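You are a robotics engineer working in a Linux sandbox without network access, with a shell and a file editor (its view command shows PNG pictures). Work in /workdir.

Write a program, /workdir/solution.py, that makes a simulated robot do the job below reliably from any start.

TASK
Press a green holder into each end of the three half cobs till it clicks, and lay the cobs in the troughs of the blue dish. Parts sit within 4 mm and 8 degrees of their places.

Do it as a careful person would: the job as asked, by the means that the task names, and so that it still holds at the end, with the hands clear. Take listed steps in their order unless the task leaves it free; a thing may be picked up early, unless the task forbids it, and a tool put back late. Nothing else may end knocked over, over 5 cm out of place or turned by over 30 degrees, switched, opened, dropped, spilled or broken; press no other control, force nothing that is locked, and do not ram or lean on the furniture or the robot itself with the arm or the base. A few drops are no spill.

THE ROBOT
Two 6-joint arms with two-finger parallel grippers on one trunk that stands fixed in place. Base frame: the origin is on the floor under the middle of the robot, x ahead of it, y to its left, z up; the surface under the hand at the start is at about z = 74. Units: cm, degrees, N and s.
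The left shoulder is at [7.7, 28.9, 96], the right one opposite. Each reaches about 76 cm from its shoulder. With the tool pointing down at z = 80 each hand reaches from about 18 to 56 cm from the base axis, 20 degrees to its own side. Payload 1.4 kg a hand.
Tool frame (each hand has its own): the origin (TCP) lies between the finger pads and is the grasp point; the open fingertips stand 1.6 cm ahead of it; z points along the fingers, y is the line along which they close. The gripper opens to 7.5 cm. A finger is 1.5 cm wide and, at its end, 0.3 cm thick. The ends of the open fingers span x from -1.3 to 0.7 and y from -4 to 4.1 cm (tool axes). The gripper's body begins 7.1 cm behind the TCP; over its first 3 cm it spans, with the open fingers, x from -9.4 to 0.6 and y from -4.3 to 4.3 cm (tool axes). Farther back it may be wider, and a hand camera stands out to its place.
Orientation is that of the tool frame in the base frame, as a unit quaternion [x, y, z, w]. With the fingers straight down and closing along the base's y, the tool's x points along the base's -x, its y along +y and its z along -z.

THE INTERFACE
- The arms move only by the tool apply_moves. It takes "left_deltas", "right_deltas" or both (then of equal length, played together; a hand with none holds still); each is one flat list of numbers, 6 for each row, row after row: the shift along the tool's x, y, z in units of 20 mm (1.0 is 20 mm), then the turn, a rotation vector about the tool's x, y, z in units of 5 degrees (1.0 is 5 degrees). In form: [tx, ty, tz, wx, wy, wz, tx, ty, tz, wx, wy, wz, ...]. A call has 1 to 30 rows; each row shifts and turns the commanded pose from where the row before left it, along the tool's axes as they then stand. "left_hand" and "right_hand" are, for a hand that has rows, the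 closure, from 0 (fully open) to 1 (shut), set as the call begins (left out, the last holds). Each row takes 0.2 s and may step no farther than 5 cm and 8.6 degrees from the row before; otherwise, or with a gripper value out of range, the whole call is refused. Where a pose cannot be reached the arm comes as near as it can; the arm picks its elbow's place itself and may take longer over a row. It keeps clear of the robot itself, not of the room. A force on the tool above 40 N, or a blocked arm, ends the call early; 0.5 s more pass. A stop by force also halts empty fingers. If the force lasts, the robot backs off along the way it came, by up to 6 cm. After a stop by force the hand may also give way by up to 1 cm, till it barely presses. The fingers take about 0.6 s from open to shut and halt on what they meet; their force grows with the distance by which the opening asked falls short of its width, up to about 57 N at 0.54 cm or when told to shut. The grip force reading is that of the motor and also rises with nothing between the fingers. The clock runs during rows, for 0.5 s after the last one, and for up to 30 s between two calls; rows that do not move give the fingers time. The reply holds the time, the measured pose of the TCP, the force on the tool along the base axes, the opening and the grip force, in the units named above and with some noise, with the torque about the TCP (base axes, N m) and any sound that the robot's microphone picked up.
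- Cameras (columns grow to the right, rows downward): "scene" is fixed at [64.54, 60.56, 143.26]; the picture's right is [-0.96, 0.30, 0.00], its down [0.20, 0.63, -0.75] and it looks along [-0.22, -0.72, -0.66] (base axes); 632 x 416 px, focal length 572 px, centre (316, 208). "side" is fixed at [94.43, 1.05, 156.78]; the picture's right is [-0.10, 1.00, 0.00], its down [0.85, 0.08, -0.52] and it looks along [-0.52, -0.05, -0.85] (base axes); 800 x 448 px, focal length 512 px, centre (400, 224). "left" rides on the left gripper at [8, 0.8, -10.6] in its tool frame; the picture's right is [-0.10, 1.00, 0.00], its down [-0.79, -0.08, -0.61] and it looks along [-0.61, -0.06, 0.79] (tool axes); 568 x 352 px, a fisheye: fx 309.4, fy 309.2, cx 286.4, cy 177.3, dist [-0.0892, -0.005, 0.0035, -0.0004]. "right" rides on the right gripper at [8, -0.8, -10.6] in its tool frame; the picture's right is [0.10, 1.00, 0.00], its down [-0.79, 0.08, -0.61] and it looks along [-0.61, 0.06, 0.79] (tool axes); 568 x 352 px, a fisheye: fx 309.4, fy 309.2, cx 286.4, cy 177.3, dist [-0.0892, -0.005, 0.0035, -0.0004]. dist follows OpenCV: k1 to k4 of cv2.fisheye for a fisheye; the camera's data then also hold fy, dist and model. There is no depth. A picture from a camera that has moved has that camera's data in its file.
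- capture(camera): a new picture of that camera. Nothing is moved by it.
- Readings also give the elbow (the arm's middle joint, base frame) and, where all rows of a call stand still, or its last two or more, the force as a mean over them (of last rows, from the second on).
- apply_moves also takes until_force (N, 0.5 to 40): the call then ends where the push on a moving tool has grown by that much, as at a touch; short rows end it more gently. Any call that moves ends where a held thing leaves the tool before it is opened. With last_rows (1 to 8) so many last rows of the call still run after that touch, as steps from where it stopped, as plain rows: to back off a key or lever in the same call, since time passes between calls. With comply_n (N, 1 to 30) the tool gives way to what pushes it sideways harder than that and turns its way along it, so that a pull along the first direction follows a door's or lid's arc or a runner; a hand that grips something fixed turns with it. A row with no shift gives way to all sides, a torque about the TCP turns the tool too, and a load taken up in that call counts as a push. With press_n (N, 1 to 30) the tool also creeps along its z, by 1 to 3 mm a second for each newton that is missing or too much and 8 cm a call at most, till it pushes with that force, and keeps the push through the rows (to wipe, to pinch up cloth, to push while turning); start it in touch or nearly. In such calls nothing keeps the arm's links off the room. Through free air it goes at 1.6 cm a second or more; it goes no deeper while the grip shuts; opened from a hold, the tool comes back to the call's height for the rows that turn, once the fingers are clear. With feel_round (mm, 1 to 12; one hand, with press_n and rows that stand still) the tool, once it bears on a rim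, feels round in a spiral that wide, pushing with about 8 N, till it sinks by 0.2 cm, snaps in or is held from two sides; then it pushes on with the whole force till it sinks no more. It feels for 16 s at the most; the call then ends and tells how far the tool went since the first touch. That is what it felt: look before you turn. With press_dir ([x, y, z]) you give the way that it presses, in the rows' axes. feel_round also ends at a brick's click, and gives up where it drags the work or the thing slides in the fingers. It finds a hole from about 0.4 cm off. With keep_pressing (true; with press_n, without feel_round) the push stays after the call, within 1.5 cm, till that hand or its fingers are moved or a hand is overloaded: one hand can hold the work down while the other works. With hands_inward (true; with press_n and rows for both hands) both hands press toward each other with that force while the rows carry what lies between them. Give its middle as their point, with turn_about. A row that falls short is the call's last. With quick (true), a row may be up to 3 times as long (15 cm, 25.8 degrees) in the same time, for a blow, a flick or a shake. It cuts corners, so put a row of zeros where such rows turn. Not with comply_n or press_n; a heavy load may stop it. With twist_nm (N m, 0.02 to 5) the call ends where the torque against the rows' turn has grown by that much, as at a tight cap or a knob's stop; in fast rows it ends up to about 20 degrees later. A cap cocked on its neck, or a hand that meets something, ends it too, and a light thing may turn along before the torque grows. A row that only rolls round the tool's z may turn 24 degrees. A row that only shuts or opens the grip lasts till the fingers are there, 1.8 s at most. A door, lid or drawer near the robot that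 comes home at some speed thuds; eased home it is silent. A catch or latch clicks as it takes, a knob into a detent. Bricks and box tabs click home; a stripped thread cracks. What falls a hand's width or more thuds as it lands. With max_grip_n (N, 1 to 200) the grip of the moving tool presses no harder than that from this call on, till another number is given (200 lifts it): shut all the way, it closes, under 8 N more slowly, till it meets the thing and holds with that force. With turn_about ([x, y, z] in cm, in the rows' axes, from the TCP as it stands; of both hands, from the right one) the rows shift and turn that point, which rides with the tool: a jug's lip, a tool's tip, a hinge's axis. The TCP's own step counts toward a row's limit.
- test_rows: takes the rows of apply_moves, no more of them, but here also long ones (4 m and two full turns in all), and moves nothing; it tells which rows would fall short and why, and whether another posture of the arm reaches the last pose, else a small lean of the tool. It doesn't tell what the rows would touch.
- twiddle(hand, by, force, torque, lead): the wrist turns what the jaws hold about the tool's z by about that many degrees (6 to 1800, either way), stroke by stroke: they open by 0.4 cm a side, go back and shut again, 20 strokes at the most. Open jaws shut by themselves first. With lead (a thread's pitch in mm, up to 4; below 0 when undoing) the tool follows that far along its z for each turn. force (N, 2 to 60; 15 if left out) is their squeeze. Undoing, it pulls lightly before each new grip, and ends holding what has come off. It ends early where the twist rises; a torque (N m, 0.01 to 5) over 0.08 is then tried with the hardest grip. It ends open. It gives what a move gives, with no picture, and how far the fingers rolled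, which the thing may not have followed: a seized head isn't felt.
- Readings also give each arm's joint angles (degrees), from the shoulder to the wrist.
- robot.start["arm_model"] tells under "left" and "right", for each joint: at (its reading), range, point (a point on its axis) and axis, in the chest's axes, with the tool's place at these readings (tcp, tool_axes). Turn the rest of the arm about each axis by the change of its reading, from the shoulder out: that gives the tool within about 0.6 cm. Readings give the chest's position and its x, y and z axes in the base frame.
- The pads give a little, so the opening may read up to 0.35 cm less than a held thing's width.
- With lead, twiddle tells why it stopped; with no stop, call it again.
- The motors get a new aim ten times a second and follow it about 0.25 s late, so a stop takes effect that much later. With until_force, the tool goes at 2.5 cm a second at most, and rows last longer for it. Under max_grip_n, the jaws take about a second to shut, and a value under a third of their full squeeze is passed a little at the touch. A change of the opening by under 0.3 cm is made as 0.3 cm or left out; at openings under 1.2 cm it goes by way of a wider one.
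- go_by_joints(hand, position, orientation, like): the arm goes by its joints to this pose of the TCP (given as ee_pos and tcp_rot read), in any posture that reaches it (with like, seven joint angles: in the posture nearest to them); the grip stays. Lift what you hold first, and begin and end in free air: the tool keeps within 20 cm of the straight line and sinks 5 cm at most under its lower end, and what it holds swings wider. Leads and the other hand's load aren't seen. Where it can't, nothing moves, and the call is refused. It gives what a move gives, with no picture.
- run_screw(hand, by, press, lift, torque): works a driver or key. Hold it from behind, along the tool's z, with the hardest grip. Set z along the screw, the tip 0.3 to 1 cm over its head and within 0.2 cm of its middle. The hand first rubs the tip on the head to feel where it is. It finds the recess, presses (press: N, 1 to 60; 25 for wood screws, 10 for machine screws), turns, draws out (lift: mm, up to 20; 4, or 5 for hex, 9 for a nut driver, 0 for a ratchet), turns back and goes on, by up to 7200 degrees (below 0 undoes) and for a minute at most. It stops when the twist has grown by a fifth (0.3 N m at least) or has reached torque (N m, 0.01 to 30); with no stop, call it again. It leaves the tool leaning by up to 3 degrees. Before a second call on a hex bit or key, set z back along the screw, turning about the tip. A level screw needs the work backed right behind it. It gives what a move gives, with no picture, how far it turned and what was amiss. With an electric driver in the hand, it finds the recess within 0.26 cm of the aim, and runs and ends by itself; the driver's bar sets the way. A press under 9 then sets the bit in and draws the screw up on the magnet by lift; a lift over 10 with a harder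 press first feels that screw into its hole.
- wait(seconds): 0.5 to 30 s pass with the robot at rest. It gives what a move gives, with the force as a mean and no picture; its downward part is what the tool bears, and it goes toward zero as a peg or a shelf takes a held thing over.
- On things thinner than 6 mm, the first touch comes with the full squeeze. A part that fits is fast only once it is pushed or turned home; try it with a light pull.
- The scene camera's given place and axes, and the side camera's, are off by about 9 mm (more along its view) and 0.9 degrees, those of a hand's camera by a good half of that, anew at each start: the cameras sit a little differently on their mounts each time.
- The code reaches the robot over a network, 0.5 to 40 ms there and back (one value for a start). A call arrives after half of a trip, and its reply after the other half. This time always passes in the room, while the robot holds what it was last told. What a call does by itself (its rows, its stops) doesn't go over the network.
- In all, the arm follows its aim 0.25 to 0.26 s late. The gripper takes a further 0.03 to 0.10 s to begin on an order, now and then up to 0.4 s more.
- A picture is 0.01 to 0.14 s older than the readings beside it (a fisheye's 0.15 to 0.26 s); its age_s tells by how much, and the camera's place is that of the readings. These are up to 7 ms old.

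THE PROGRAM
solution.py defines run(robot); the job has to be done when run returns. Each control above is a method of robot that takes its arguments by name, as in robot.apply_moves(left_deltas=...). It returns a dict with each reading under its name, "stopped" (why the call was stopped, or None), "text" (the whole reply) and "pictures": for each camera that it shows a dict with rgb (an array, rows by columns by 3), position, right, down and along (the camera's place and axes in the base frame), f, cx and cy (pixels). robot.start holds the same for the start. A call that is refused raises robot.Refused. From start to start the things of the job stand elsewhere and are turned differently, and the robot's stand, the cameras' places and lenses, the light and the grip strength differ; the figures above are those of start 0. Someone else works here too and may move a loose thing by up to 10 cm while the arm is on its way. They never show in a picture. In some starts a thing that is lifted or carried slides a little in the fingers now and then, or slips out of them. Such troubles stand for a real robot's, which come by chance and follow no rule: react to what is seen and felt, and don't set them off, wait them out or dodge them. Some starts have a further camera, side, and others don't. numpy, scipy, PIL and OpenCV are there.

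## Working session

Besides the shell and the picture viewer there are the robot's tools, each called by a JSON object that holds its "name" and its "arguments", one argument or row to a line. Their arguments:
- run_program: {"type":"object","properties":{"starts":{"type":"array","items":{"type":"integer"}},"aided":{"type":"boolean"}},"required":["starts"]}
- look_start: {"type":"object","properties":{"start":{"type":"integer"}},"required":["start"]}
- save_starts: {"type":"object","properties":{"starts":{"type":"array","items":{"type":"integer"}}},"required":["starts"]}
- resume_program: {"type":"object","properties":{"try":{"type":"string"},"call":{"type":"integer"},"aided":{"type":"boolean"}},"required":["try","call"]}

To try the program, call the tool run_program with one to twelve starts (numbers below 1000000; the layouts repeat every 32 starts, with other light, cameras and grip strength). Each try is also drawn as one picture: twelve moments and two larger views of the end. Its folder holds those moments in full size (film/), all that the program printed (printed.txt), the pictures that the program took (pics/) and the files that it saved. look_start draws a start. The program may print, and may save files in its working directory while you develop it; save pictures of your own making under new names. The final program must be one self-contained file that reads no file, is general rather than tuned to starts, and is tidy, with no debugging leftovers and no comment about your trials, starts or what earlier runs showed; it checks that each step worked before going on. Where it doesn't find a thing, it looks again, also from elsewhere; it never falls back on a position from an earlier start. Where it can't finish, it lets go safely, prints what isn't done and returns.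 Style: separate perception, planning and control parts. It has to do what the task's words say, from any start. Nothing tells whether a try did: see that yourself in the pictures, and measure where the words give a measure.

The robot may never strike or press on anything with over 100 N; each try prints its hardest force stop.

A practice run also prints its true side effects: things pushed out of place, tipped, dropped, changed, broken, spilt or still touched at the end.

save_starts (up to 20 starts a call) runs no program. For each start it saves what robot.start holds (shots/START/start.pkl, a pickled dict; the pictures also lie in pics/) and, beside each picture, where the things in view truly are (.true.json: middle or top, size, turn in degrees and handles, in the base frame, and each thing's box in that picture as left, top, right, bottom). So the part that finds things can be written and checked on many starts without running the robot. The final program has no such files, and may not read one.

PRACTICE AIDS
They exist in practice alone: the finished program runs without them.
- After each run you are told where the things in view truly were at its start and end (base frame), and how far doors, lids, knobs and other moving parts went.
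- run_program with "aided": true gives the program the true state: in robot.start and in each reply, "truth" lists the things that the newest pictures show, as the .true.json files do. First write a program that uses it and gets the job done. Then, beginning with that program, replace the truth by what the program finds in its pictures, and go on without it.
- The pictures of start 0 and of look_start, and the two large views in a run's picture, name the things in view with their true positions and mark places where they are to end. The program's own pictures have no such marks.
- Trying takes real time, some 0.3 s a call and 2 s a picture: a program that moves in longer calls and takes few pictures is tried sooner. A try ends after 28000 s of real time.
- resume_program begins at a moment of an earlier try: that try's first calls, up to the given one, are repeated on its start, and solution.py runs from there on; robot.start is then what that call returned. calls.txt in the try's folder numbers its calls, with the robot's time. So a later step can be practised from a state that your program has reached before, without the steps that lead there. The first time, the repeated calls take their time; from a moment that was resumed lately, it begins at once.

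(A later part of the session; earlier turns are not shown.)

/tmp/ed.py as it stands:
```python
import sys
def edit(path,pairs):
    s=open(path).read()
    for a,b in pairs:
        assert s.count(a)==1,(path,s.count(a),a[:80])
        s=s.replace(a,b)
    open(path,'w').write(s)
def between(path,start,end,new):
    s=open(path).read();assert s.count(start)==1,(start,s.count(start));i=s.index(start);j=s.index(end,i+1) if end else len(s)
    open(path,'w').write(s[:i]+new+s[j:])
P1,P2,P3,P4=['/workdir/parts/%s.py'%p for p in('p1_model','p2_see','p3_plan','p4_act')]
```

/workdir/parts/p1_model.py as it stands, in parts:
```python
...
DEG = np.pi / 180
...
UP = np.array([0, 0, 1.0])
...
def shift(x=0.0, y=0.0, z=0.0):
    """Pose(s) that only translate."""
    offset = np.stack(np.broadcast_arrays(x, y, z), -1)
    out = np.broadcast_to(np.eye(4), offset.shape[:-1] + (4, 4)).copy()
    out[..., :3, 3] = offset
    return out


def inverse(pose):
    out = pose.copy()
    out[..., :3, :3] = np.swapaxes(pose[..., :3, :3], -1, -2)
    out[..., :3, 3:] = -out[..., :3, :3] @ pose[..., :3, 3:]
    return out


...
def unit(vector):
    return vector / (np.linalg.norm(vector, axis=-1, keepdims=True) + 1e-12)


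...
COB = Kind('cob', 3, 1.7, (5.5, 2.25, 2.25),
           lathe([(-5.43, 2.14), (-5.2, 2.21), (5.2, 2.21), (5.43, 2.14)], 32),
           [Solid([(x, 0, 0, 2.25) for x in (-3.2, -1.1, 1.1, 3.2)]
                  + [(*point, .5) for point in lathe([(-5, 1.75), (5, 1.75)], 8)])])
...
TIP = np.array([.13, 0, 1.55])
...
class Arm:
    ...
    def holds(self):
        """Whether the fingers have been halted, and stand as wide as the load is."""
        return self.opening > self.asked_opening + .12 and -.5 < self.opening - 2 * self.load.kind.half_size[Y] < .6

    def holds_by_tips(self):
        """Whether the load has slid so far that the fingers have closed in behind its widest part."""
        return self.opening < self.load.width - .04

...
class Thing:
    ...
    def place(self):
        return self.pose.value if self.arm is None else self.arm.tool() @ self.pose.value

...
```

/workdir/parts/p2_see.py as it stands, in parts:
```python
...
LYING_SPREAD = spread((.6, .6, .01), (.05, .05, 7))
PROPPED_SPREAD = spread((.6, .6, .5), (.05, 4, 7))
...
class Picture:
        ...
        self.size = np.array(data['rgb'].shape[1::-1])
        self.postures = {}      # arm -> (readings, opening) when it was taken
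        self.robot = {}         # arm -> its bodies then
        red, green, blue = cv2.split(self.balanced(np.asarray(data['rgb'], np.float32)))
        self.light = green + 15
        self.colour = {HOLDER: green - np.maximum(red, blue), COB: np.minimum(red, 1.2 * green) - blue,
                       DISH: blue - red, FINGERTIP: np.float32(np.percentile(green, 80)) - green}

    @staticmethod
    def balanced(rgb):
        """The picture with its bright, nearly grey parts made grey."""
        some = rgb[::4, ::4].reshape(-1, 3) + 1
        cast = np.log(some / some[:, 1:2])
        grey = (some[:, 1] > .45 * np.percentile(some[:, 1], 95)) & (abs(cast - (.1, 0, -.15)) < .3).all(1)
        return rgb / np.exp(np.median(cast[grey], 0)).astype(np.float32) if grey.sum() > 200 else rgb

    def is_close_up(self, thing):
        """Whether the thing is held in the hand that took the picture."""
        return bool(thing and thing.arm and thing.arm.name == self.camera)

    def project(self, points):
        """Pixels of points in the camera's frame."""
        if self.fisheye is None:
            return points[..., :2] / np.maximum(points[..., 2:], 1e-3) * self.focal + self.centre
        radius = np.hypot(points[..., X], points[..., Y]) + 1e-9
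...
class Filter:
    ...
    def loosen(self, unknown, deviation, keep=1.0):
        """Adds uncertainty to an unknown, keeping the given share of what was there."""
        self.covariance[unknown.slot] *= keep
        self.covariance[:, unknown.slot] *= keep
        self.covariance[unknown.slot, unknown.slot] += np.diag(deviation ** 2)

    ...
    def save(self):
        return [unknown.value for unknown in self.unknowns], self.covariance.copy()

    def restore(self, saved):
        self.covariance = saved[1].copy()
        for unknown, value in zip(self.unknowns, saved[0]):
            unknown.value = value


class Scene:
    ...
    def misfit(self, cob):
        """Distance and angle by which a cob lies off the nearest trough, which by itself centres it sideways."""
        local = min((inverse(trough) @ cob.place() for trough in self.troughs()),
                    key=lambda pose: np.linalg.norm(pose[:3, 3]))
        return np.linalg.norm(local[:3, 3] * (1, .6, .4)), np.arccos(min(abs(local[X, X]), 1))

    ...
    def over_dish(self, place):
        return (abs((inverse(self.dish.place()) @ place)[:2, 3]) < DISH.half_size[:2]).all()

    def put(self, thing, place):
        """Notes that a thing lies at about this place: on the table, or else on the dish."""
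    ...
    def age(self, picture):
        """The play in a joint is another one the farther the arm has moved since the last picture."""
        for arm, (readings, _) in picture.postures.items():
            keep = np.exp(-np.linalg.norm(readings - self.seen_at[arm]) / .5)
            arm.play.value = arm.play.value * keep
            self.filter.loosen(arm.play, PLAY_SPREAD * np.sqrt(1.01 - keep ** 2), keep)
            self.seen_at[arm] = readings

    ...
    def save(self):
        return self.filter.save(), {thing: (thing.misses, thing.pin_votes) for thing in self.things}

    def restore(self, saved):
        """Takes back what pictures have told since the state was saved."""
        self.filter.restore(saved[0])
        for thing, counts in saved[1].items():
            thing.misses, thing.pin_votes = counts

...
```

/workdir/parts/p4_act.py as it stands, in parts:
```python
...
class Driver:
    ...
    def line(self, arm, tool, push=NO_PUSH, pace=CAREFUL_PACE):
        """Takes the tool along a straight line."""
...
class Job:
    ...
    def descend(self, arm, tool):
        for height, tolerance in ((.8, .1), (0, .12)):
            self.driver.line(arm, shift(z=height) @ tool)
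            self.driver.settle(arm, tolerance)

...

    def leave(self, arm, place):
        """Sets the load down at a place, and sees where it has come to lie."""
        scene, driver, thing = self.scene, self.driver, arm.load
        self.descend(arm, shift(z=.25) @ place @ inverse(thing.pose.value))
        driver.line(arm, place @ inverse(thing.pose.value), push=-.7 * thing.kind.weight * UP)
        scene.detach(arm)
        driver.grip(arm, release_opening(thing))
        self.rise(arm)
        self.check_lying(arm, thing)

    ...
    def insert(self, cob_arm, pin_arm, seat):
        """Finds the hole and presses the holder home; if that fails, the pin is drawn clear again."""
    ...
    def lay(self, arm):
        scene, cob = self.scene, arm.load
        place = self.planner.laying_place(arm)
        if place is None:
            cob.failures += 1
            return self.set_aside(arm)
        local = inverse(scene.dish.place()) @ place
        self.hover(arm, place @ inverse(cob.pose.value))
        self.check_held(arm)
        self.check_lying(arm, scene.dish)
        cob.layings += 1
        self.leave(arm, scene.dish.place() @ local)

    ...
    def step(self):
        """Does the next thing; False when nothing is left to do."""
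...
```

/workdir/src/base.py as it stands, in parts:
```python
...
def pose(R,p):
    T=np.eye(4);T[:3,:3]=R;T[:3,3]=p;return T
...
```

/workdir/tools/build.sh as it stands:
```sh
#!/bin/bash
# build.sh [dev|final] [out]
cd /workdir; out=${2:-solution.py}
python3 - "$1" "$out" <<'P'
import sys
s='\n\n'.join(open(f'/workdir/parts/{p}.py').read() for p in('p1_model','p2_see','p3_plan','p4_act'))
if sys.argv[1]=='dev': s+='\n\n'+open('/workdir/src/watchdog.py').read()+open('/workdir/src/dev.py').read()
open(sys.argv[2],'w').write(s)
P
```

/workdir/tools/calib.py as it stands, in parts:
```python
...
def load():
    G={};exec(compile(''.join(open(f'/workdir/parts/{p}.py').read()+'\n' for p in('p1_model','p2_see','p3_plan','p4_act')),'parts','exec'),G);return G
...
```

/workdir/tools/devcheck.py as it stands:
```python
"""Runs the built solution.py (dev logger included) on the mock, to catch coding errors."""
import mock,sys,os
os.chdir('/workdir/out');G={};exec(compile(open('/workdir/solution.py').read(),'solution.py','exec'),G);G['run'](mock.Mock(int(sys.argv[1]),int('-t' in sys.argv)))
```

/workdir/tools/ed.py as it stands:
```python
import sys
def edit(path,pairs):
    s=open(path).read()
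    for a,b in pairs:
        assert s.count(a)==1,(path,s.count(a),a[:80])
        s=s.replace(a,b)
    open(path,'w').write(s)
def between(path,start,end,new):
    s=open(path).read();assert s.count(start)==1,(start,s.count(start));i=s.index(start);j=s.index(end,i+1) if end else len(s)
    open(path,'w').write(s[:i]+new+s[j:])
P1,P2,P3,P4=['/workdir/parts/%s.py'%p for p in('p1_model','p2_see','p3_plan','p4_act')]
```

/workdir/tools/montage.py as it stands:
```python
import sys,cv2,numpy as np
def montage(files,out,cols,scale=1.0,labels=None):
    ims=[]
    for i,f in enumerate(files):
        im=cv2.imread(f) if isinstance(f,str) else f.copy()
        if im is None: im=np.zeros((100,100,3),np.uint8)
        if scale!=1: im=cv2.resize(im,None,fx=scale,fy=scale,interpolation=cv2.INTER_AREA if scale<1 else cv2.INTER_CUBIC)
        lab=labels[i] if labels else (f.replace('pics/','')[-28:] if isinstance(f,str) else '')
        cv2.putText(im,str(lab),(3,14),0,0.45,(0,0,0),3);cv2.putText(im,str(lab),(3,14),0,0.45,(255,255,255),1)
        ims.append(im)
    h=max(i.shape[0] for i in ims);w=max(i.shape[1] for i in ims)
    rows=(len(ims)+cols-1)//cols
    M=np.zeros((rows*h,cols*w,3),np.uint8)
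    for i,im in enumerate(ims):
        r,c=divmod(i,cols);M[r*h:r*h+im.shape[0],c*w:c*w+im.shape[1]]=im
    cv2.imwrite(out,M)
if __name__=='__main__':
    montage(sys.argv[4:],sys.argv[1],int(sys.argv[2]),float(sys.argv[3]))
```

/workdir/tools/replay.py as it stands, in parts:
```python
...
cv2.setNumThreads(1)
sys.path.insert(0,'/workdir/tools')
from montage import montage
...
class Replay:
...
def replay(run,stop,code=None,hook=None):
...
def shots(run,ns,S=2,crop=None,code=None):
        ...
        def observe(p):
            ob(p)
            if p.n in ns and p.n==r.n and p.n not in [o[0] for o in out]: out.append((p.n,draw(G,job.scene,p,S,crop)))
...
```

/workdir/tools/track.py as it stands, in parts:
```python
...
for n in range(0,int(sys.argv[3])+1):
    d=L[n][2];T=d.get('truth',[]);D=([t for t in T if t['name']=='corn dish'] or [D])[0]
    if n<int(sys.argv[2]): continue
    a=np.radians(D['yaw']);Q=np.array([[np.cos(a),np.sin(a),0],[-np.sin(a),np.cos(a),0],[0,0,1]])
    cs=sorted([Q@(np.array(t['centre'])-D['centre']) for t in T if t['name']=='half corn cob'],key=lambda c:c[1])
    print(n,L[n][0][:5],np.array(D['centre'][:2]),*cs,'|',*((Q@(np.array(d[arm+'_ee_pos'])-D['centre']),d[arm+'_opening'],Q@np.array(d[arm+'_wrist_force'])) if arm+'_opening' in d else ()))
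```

```bash
cd /workdir && python3 tools/lays.py 022; grep -n "SPREAD" parts/p2_see.py | head -24; sed -n '/    def evidence/,/    def observe_load/p' parts/p2_see.py
```

```text
130 rms [0.15 0.13 0.08 0.16] mean [0.13 0.02 0.02 0.13]
[[ 0.31  0.31  0.18  0.12  0.27  0.22  0.11  0.36  0.21  0.23  0.18  0.01]
 [ 0.42 -0.36 -0.33 -0.28  0.29  0.3  -0.3   0.26 -0.25  0.23  0.22  0.24]
 [ 0.15 -0.04  0.11  0.19 -0.13  0.1   0.05  0.09  0.05  0.09 -0.12  0.03]
 [ 0.45  0.36  0.35  0.34  0.32  0.31  0.3   0.27  0.26  0.25  0.25  0.24]]
est-true 0.07889842463610562 0.02408757976690707 over .2: 0.15384615384615385 over .28: 0.05384615384615385
22:ROOT_SPREAD = spread((1, .4, .4), (.5, 1, .3))
23:ZERO_SPREAD = np.radians([.6, .8, .8, 3, 2.5, 2.5])
24:PLAY_SPREAD = np.radians([.1, .08, .1, .2, .15, .15])
25:MOUNT_SPREAD = spread((.3, .3, .7), .4)
26:STAND_SPREAD = spread((.5, .5, 1.2), .7)
27:LYING_SPREAD = spread((.6, .6, .01), (.05, .05, 7))
28:PROPPED_SPREAD = spread((.6, .6, .5), (.05, 4, 7))
29:NUDGED_SPREAD = spread((.25, .25, .01), (.05, .05, 3))
30:GRIPPED_SPREAD = spread((.12, .02, .1), (.05, .7, .4))
31:SLIDING_SPREAD = spread((.3, .01, .45), (.01, 8, .1))
251:        self.arms = [Arm(name, add(shift(6, 30 * side, 96), ROOT_SPREAD), add(np.zeros(6), ZERO_SPREAD),
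252:                         add(np.zeros(6), PLAY_SPREAD)) for name, side in (('left', 1), ('right', -1))]
258:        self.cameras = {name: add(mount, MOUNT_SPREAD) for name, mount in self.nominal_mounts.items()}
260:        self.cameras.update({name: add(camera_pose(start['pictures'][name]), STAND_SPREAD) for name in self.fixed})
261:        self.missing = [Thing(kind, add(np.eye(4), LYING_SPREAD))
326:        self.filter.loosen(thing.pose, PROPPED_SPREAD if on_dish else LYING_SPREAD, 0)
338:        self.filter.loosen(thing.pose, GRIPPED_SPREAD, 0)
358:        self.filter.loosen(thing.pose, NUDGED_SPREAD)
431:        score = (picture.shows(DISH, pixels) & picture.within(pixels)) @ weights - ((errors / ZERO_SPREAD) ** 2).sum(1) / 2
475:            self.filter.loosen(arm.play, PLAY_SPREAD * np.sqrt(1.01 - keep ** 2), keep)
524:        self.filter.loosen(thing.pose, SLIDING_SPREAD)
    def evidence(self, picture, holes, shrink, tally, doubted):
        """Yields (rows, weights, offsets) of what a picture shows, and tallies the edges matched for each thing."""
        (_, camera_slopes), tools = self.place_robot(picture)
        tally.clear()
        for thing, kind, place, slopes, screen in self.marks(picture, tools):
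            roughness = (ROUGHNESS if thing and thing.arm else LYING_ROUGHNESS).get(kind, 0)
            edges = self.trace(picture, kind, place, slopes - camera_slopes, screen, roughness, shrink)
            if edges:
                tally[thing] = tally.get(thing, 0) + np.array([edges.matched, edges.visible])
                if thing not in doubted and len(edges.offsets) >= 4:
                    yield edges.rows, edges.weights(picture.is_close_up(thing)), edges.offsets
        placed = self.placed(tools)
        for cob, end, pixel in holes:
            place, slopes = placed[cob]
            point = (place @ mouth(end))[None, :3, 3]
            gradient = picture.gradients(point)[0].T
            yield (np.c_[gradient, np.cross(point, gradient)] @ (slopes - camera_slopes),
                   np.eye(2) / (HOLE_NOISE * np.linalg.norm(gradient[0])) ** 2, pixel - picture.pixels(point)[0])

    def observe(self, picture):
        """Refines everything by a picture, and notes which things it confirms."""
        self.age(picture)
        holes, tally, doubted = self.find_holes(picture), {}, set()
        saved = self.filter.save()
        for _ in range(2):
            self.filter.restore(saved)
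            self.filter.update(lambda shrink: self.evidence(picture, holes, shrink, tally, doubted), SHRINKING)
            wrong = {thing for thing, (matched, visible) in tally.items() if matched < .4 * visible and thing}
            if wrong <= doubted:
                break
            doubted |= wrong
        self.place_robot(picture)
        for thing in self.things:
            matched, visible = tally.get(thing, (0, 0))
            thing.match = matched / visible if visible >= 8 else np.nan
            if thing.match > .55:
                thing.misses = 0
                if thing.kind is HOLDER and thing.arm is None:
                    self.find_pin(picture, thing)
            elif thing.match < .3:
                thing.misses += 1

    def observe_load(self, picture, thing):
```

```bash
cd /workdir && cat > /tmp/bed.py <<'E'
import sys,glob; sys.path.insert(0,'/workdir/tools')
from replay import *
import io,contextlib
def one(run):
    out=[]
    def hook(job,r,G):
        sc=job.scene;inv=G['inverse'];cl=job.check_lying
        def local(t):
            l=inv(sc.dish.place())@t.place();p=l[:3,3].copy();return p
        def check(arm,thing,*a):
            if not(thing.kind is G['COB'] and len(thing.holders)==2 and sc.over_dish(thing.place())): return cl(arm,thing,*a)
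            s0=sc.save();seen=dict(sc.seen_at);n=r.n+1;aim=local(thing);cl(arm,thing,*a);A=local(thing);s1=sc.save();seen1=dict(sc.seen_at);m={t:t.match for t in sc.things}
            if n!=r.n: return
            sc.restore(s0);sc.seen_at=seen
            sc.put(thing,thing.place());sc.filter.loosen(thing.pose,G['LYING_SPREAD'],0);sc.observe(job.shots[n]);B=local(thing);mb=thing.match
            sc.restore(s1);sc.seen_at=seen1
            for t in m: t.match=m[t]
            T=r.log[n][2]['truth'];D=[t for k in range(n,0,-1) for t in r.log[k][2].get('truth',[]) if t['name']=='corn dish'][0]
            a=np.radians(D['yaw']);Q=np.array([[np.cos(a),np.sin(a)],[-np.sin(a),np.cos(a)]])
            if Q[0]@sc.dish.place()[:2,0]<0: Q=-Q
            c=min((Q@(np.array(t['centre'][:2])-D['centre'][:2]) for t in T if t['name']=='half corn cob'),key=lambda c:np.linalg.norm(c-A[:2]))
            out.append((n,c[0],A[0]-c[0],B[0]-c[0],A[1]-c[1],B[1]-c[1],A[2],mb))
        job.check_lying=check
    with contextlib.redirect_stdout(io.StringIO()):
        try: replay(run,10000,None,hook)
        except AssertionError as e: out.append((-1,)*8)
    return out
for run in sys.argv[1:]:
    for o in one(run): print(run,*np.round(o,2),flush=True)
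E
export OMP_NUM_THREADS=1 OPENBLAS_NUM_THREADS=1; R=($(ls runs | grep "^027_\|^026_start5\|^026_start4")); timeout 560 python3 /tmp/bed.py ${R[@]:0:7} > /tmp/bed1.txt & timeout 560 python3 /tmp/bed.py ${R[@]:7} > /tmp/bed2.txt; wait; cat /tmp/bed1.txt /tmp/bed2.txt | python3 -c "
import sys,numpy as np
L=[l.split() for l in sys.stdin];A=np.array([[float(x) for x in l[1:]] for l in L]);print((A[:,0]<0).sum(),'diverged');A=A[A[:,0]>0]
print(len(A),'mean',A.mean(0).round(3),'rms',np.sqrt((A**2).mean(0)).round(3))
for l in L:
    if max(abs(float(l[3])),abs(float(l[4])))>.15: print(*l)"
```

```text
1 diverged
25 mean [ 3.4176e+02 -5.6000e-02 -5.4000e-02 -4.0000e-03 -1.0000e-02 -8.0000e-03
  2.0100e+00  9.6900e-01] rms [3.62521e+02 1.31000e-01 1.39000e-01 1.12000e-01 4.00000e-02 4.10000e-02
 2.01000e+00 9.70000e-01]
026_start55 186.0 -0.12 0.19 0.09 -0.02 -0.02 2.0 0.87
027_start65 207.0 -0.07 0.14 0.23 0.02 0.02 1.96 0.99
027_start65 464.0 -0.21 -0.16 -0.03 0.01 0.03 2.04 1.0
027_start65 487.0 -0.07 -0.32 -0.19 -0.05 -0.04 2.03 0.99
027_start65 489.0 -0.07 -0.29 -0.19 -0.07 -0.06 2.05 0.99
027_start65 510.0 0.0 -0.32 -0.22 -0.09 -0.08 2.03 1.0
027_start67 220.0 -0.26 -0.09 -0.16 -0.03 -0.03 2.04 0.92
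027_start67 222.0 -0.26 0.02 0.19 -0.02 0.01 2.05 0.99
027_start67 -1 -1 -1 -1 -1 -1 -1 -1
```

```bash
cd /workdir && cat > tools/laysteps.py <<'E'
"""True place along the trough of each laid cob: settled, touched down, released, at the end of the step."""
import glob,re,sys,pickle,numpy as np
np.set_printoptions(precision=2,suppress=True,linewidth=200)
R=[]
for f in sorted(glob.glob('/workdir/runs/*/log.txt')):
    if f.split('/')[-2][:3]<sys.argv[1]: continue
    L=None;lay=False
    for l in open(f):
        m=re.match(r'\d+ t\d+ (\w+) ?(\w)?',l)
        if m: lay=m[1]=='lay';arm={'L':'left','R':'right'}.get(m[2])
        m=re.match(r'\s+lying (\d+) cob.*misfit (\S+) (\S+)',l)
        if m and lay:
            L=L or pickle.load(open(f.replace('log.txt','rec.pkl'),'rb'));n=int(m[1])
            while L[n-1][0]=='capture': n-=1
            try:
                D=[t for k in range(n,0,-1) for t in L[k][2].get('truth',[]) if t['name']=='corn dish'][0]
                a=np.radians(D['yaw']);Q=np.array([[np.cos(a),np.sin(a)],[-np.sin(a),np.cos(a)]])
                ee=lambda k:np.array(L[k][2][arm+'_ee_pos'][:2])
                cob=lambda k:min((np.array(t['centre'][:2]) for t in L[k][2]['truth'] if t['name']=='half corn cob'),key=lambda c:np.linalg.norm(c-ee(n-3)))
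                s=np.sign(Q[0]@(cob(n)-[6,30*(1 if arm=='left' else -1)]))
                R.append([s*Q[0]@(cob(k)-D['centre'][:2]) for k in (n-4,n-3,n-2,n)]+[s*Q[0]@(ee(n-3)-ee(n-4)),float(m[2]),arm=='left'])
            except Exception as e: pass
R=np.array(R);print(len(R),'settled touched released final | hand shift, est misfit, left\nmean',R.mean(0),'\nstd ',R.std(0))
for a in (0,1): print('left' if a else 'right',(R[:,-1]==a).sum(),R[R[:,-1]==a].mean(0),R[R[:,-1]==a].std(0))
print('final-hand shift',np.std(R[:,3]-R[:,4]),'max',abs(R[:,3]).max())
E
python3 tools/laysteps.py 022
```

```text
145 settled touched released final | hand shift, est misfit, left
mean [-0.01 -0.04 -0.03 -0.04 -0.04  0.15  0.33] 
std  [0.12 0.14 0.14 0.15 0.07 0.12 0.47]
right 97 [-0.02 -0.07 -0.07 -0.07 -0.06  0.16  0.  ] [0.12 0.14 0.14 0.14 0.07 0.13 0.  ]
left 48 [ 0.03  0.02  0.03  0.02 -0.01  0.14  1.  ] [0.13 0.13 0.13 0.13 0.05 0.08 0.  ]
final-hand shift 0.12757327155687223 max 0.4221813124048567
```

```bash
cd /workdir && grep -n "^TIP\|^TROUGHS\|^FINGERS\|^LARGEST\|^HOLE_NOISE" -A1 parts/*.py | cut -c1-170; python3 - <<'E'
import sys; sys.path.insert(0,'/workdir/tools')
from ed import *
edit(P2,[("""        self.filter.loosen(thing.pose, PROPPED_SPREAD if on_dish else LYING_SPREAD, 0)
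""","""        in_trough = on_dish and thing.kind is COB and np.less(self.misfit(thing), (.6, 10 * DEG)).all()
        self.filter.loosen(thing.pose, PROPPED_SPREAD if on_dish and not in_trough else LYING_SPREAD, 0)
"""),
("""        self.age(picture)
        saved, before = self.save(), thing.pose.value
""","""        self.age(picture)
        if thing.kind is COB and thing.arm.holds_by_tips():
            self.follow_slide(thing)
        saved, before = self.save(), thing.pose.value
"""),
("""    def observe_load(self, picture, thing):""","""    @staticmethod
    def follow_slide(cob):
        \"\"\"Puts a held cob as far beyond the fingertips as their opening tells.\"\"\"
        across = np.cross(cob.pose.value[:3, X], (0, 1, 0))
        outward = unit(across * np.sign(across[Z]))
        beyond = np.sqrt(cob.width ** 2 - cob.arm.opening ** 2) / 2
        cob.pose.value = shift(*(beyond - (cob.pose.value[:3, 3] - TIP) @ outward) * outward) @ cob.pose.value

    def observe_load(self, picture, thing):""")])
edit(P1,[("""        return self.opening > self.asked_opening + .12 and -.5 < self.opening - 2 * self.load.kind.half_size[Y] < .6
""","""        width = 2 * self.load.kind.half_size[Y]
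        return max(self.asked_opening + .12, .72 * width) < self.opening < width + .6
""")])
edit(P4,[("""    def leave(self, arm, place):
        \"\"\"Sets the load down at a place, and sees where it has come to lie.\"\"\"
        scene, driver, thing = self.scene, self.driver, arm.load
        self.descend(arm, shift(z=.25) @ place @ inverse(thing.pose.value))
        driver.line(arm, place @ inverse(thing.pose.value), push=-.7 * thing.kind.weight * UP)
""","""    def leave(self, arm, place, tolerance=np.inf):
        \"\"\"Sets the load down at a place, anew if it lands too far off along its axis, and sees where it lies.\"\"\"
        scene, driver, thing = self.scene, self.driver, arm.load
        tool = place @ inverse(thing.pose.value)
        for _ in range(3):
            self.descend(arm, shift(z=.25) @ tool)
            driver.line(arm, tool, push=-.7 * thing.kind.weight * UP)
            miss = (inverse(place) @ thing.place())[X, 3]
            if abs(miss) < tolerance:
                break
            tool = shift(*-.8 * miss * place[:3, X]) @ tool
"""),
("self.leave(arm, scene.dish.place() @ local)","self.leave(arm, scene.dish.place() @ local, .13)")])
E
tools/build.sh dev && export OMP_NUM_THREADS=1 OPENBLAS_NUM_THREADS=1 && timeout 400 python3 tools/devcheck.py 5 2>&1 | tail -5
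```

```text
parts/p1_model.py:185:TROUGHS = [shift(0, k * TROUGH_PITCH, 1.95) for k in (-1, 0, 1)]
parts/p1_model.py-186-SEATED = shift(PIN_DEPTH - PIN_TIP)     # a seated holder, from the mouth of its hole
--
parts/p1_model.py:195:TIP = np.array([.13, 0, 1.55])
parts/p1_model.py-196-FINGER_ROWS = [(1.4, -.2, .47, .15, 2), (.6, -.9, .4, .22, 3), (-.4, -1.8, .3, .32, 3), (-1.8, -3, .17, .45, 4),
--
parts/p1_model.py:205:FINGERS = [(side, finger(side, rows)) for side in (-1, 1) for rows in (FINGER_ROWS[:5], FINGER_ROWS[4:])]
parts/p1_model.py-206-TORSO = [(box(*sides), np.eye(4)) for sides in (((-6, 18), (-44, 44), (81, 86)), ((-8, 8), (-10, 10), (0, 160)),
--
parts/p2_see.py:12:HOLE_NOISE = .04
parts/p2_see.py-13-SHRINKING = (1, 1, .5, .25, .1, 0)      # of the search for edges, round by round
--
parts/p2_see.py:32:LARGEST_SWIVEL = {HOLDER: 6 * DEG, COB: np.pi}  # a holder's glossy side can mirror grey, which looks like a swivel
parts/p2_see.py-33-
cpu 54 snaps 6 ['Done.']
```

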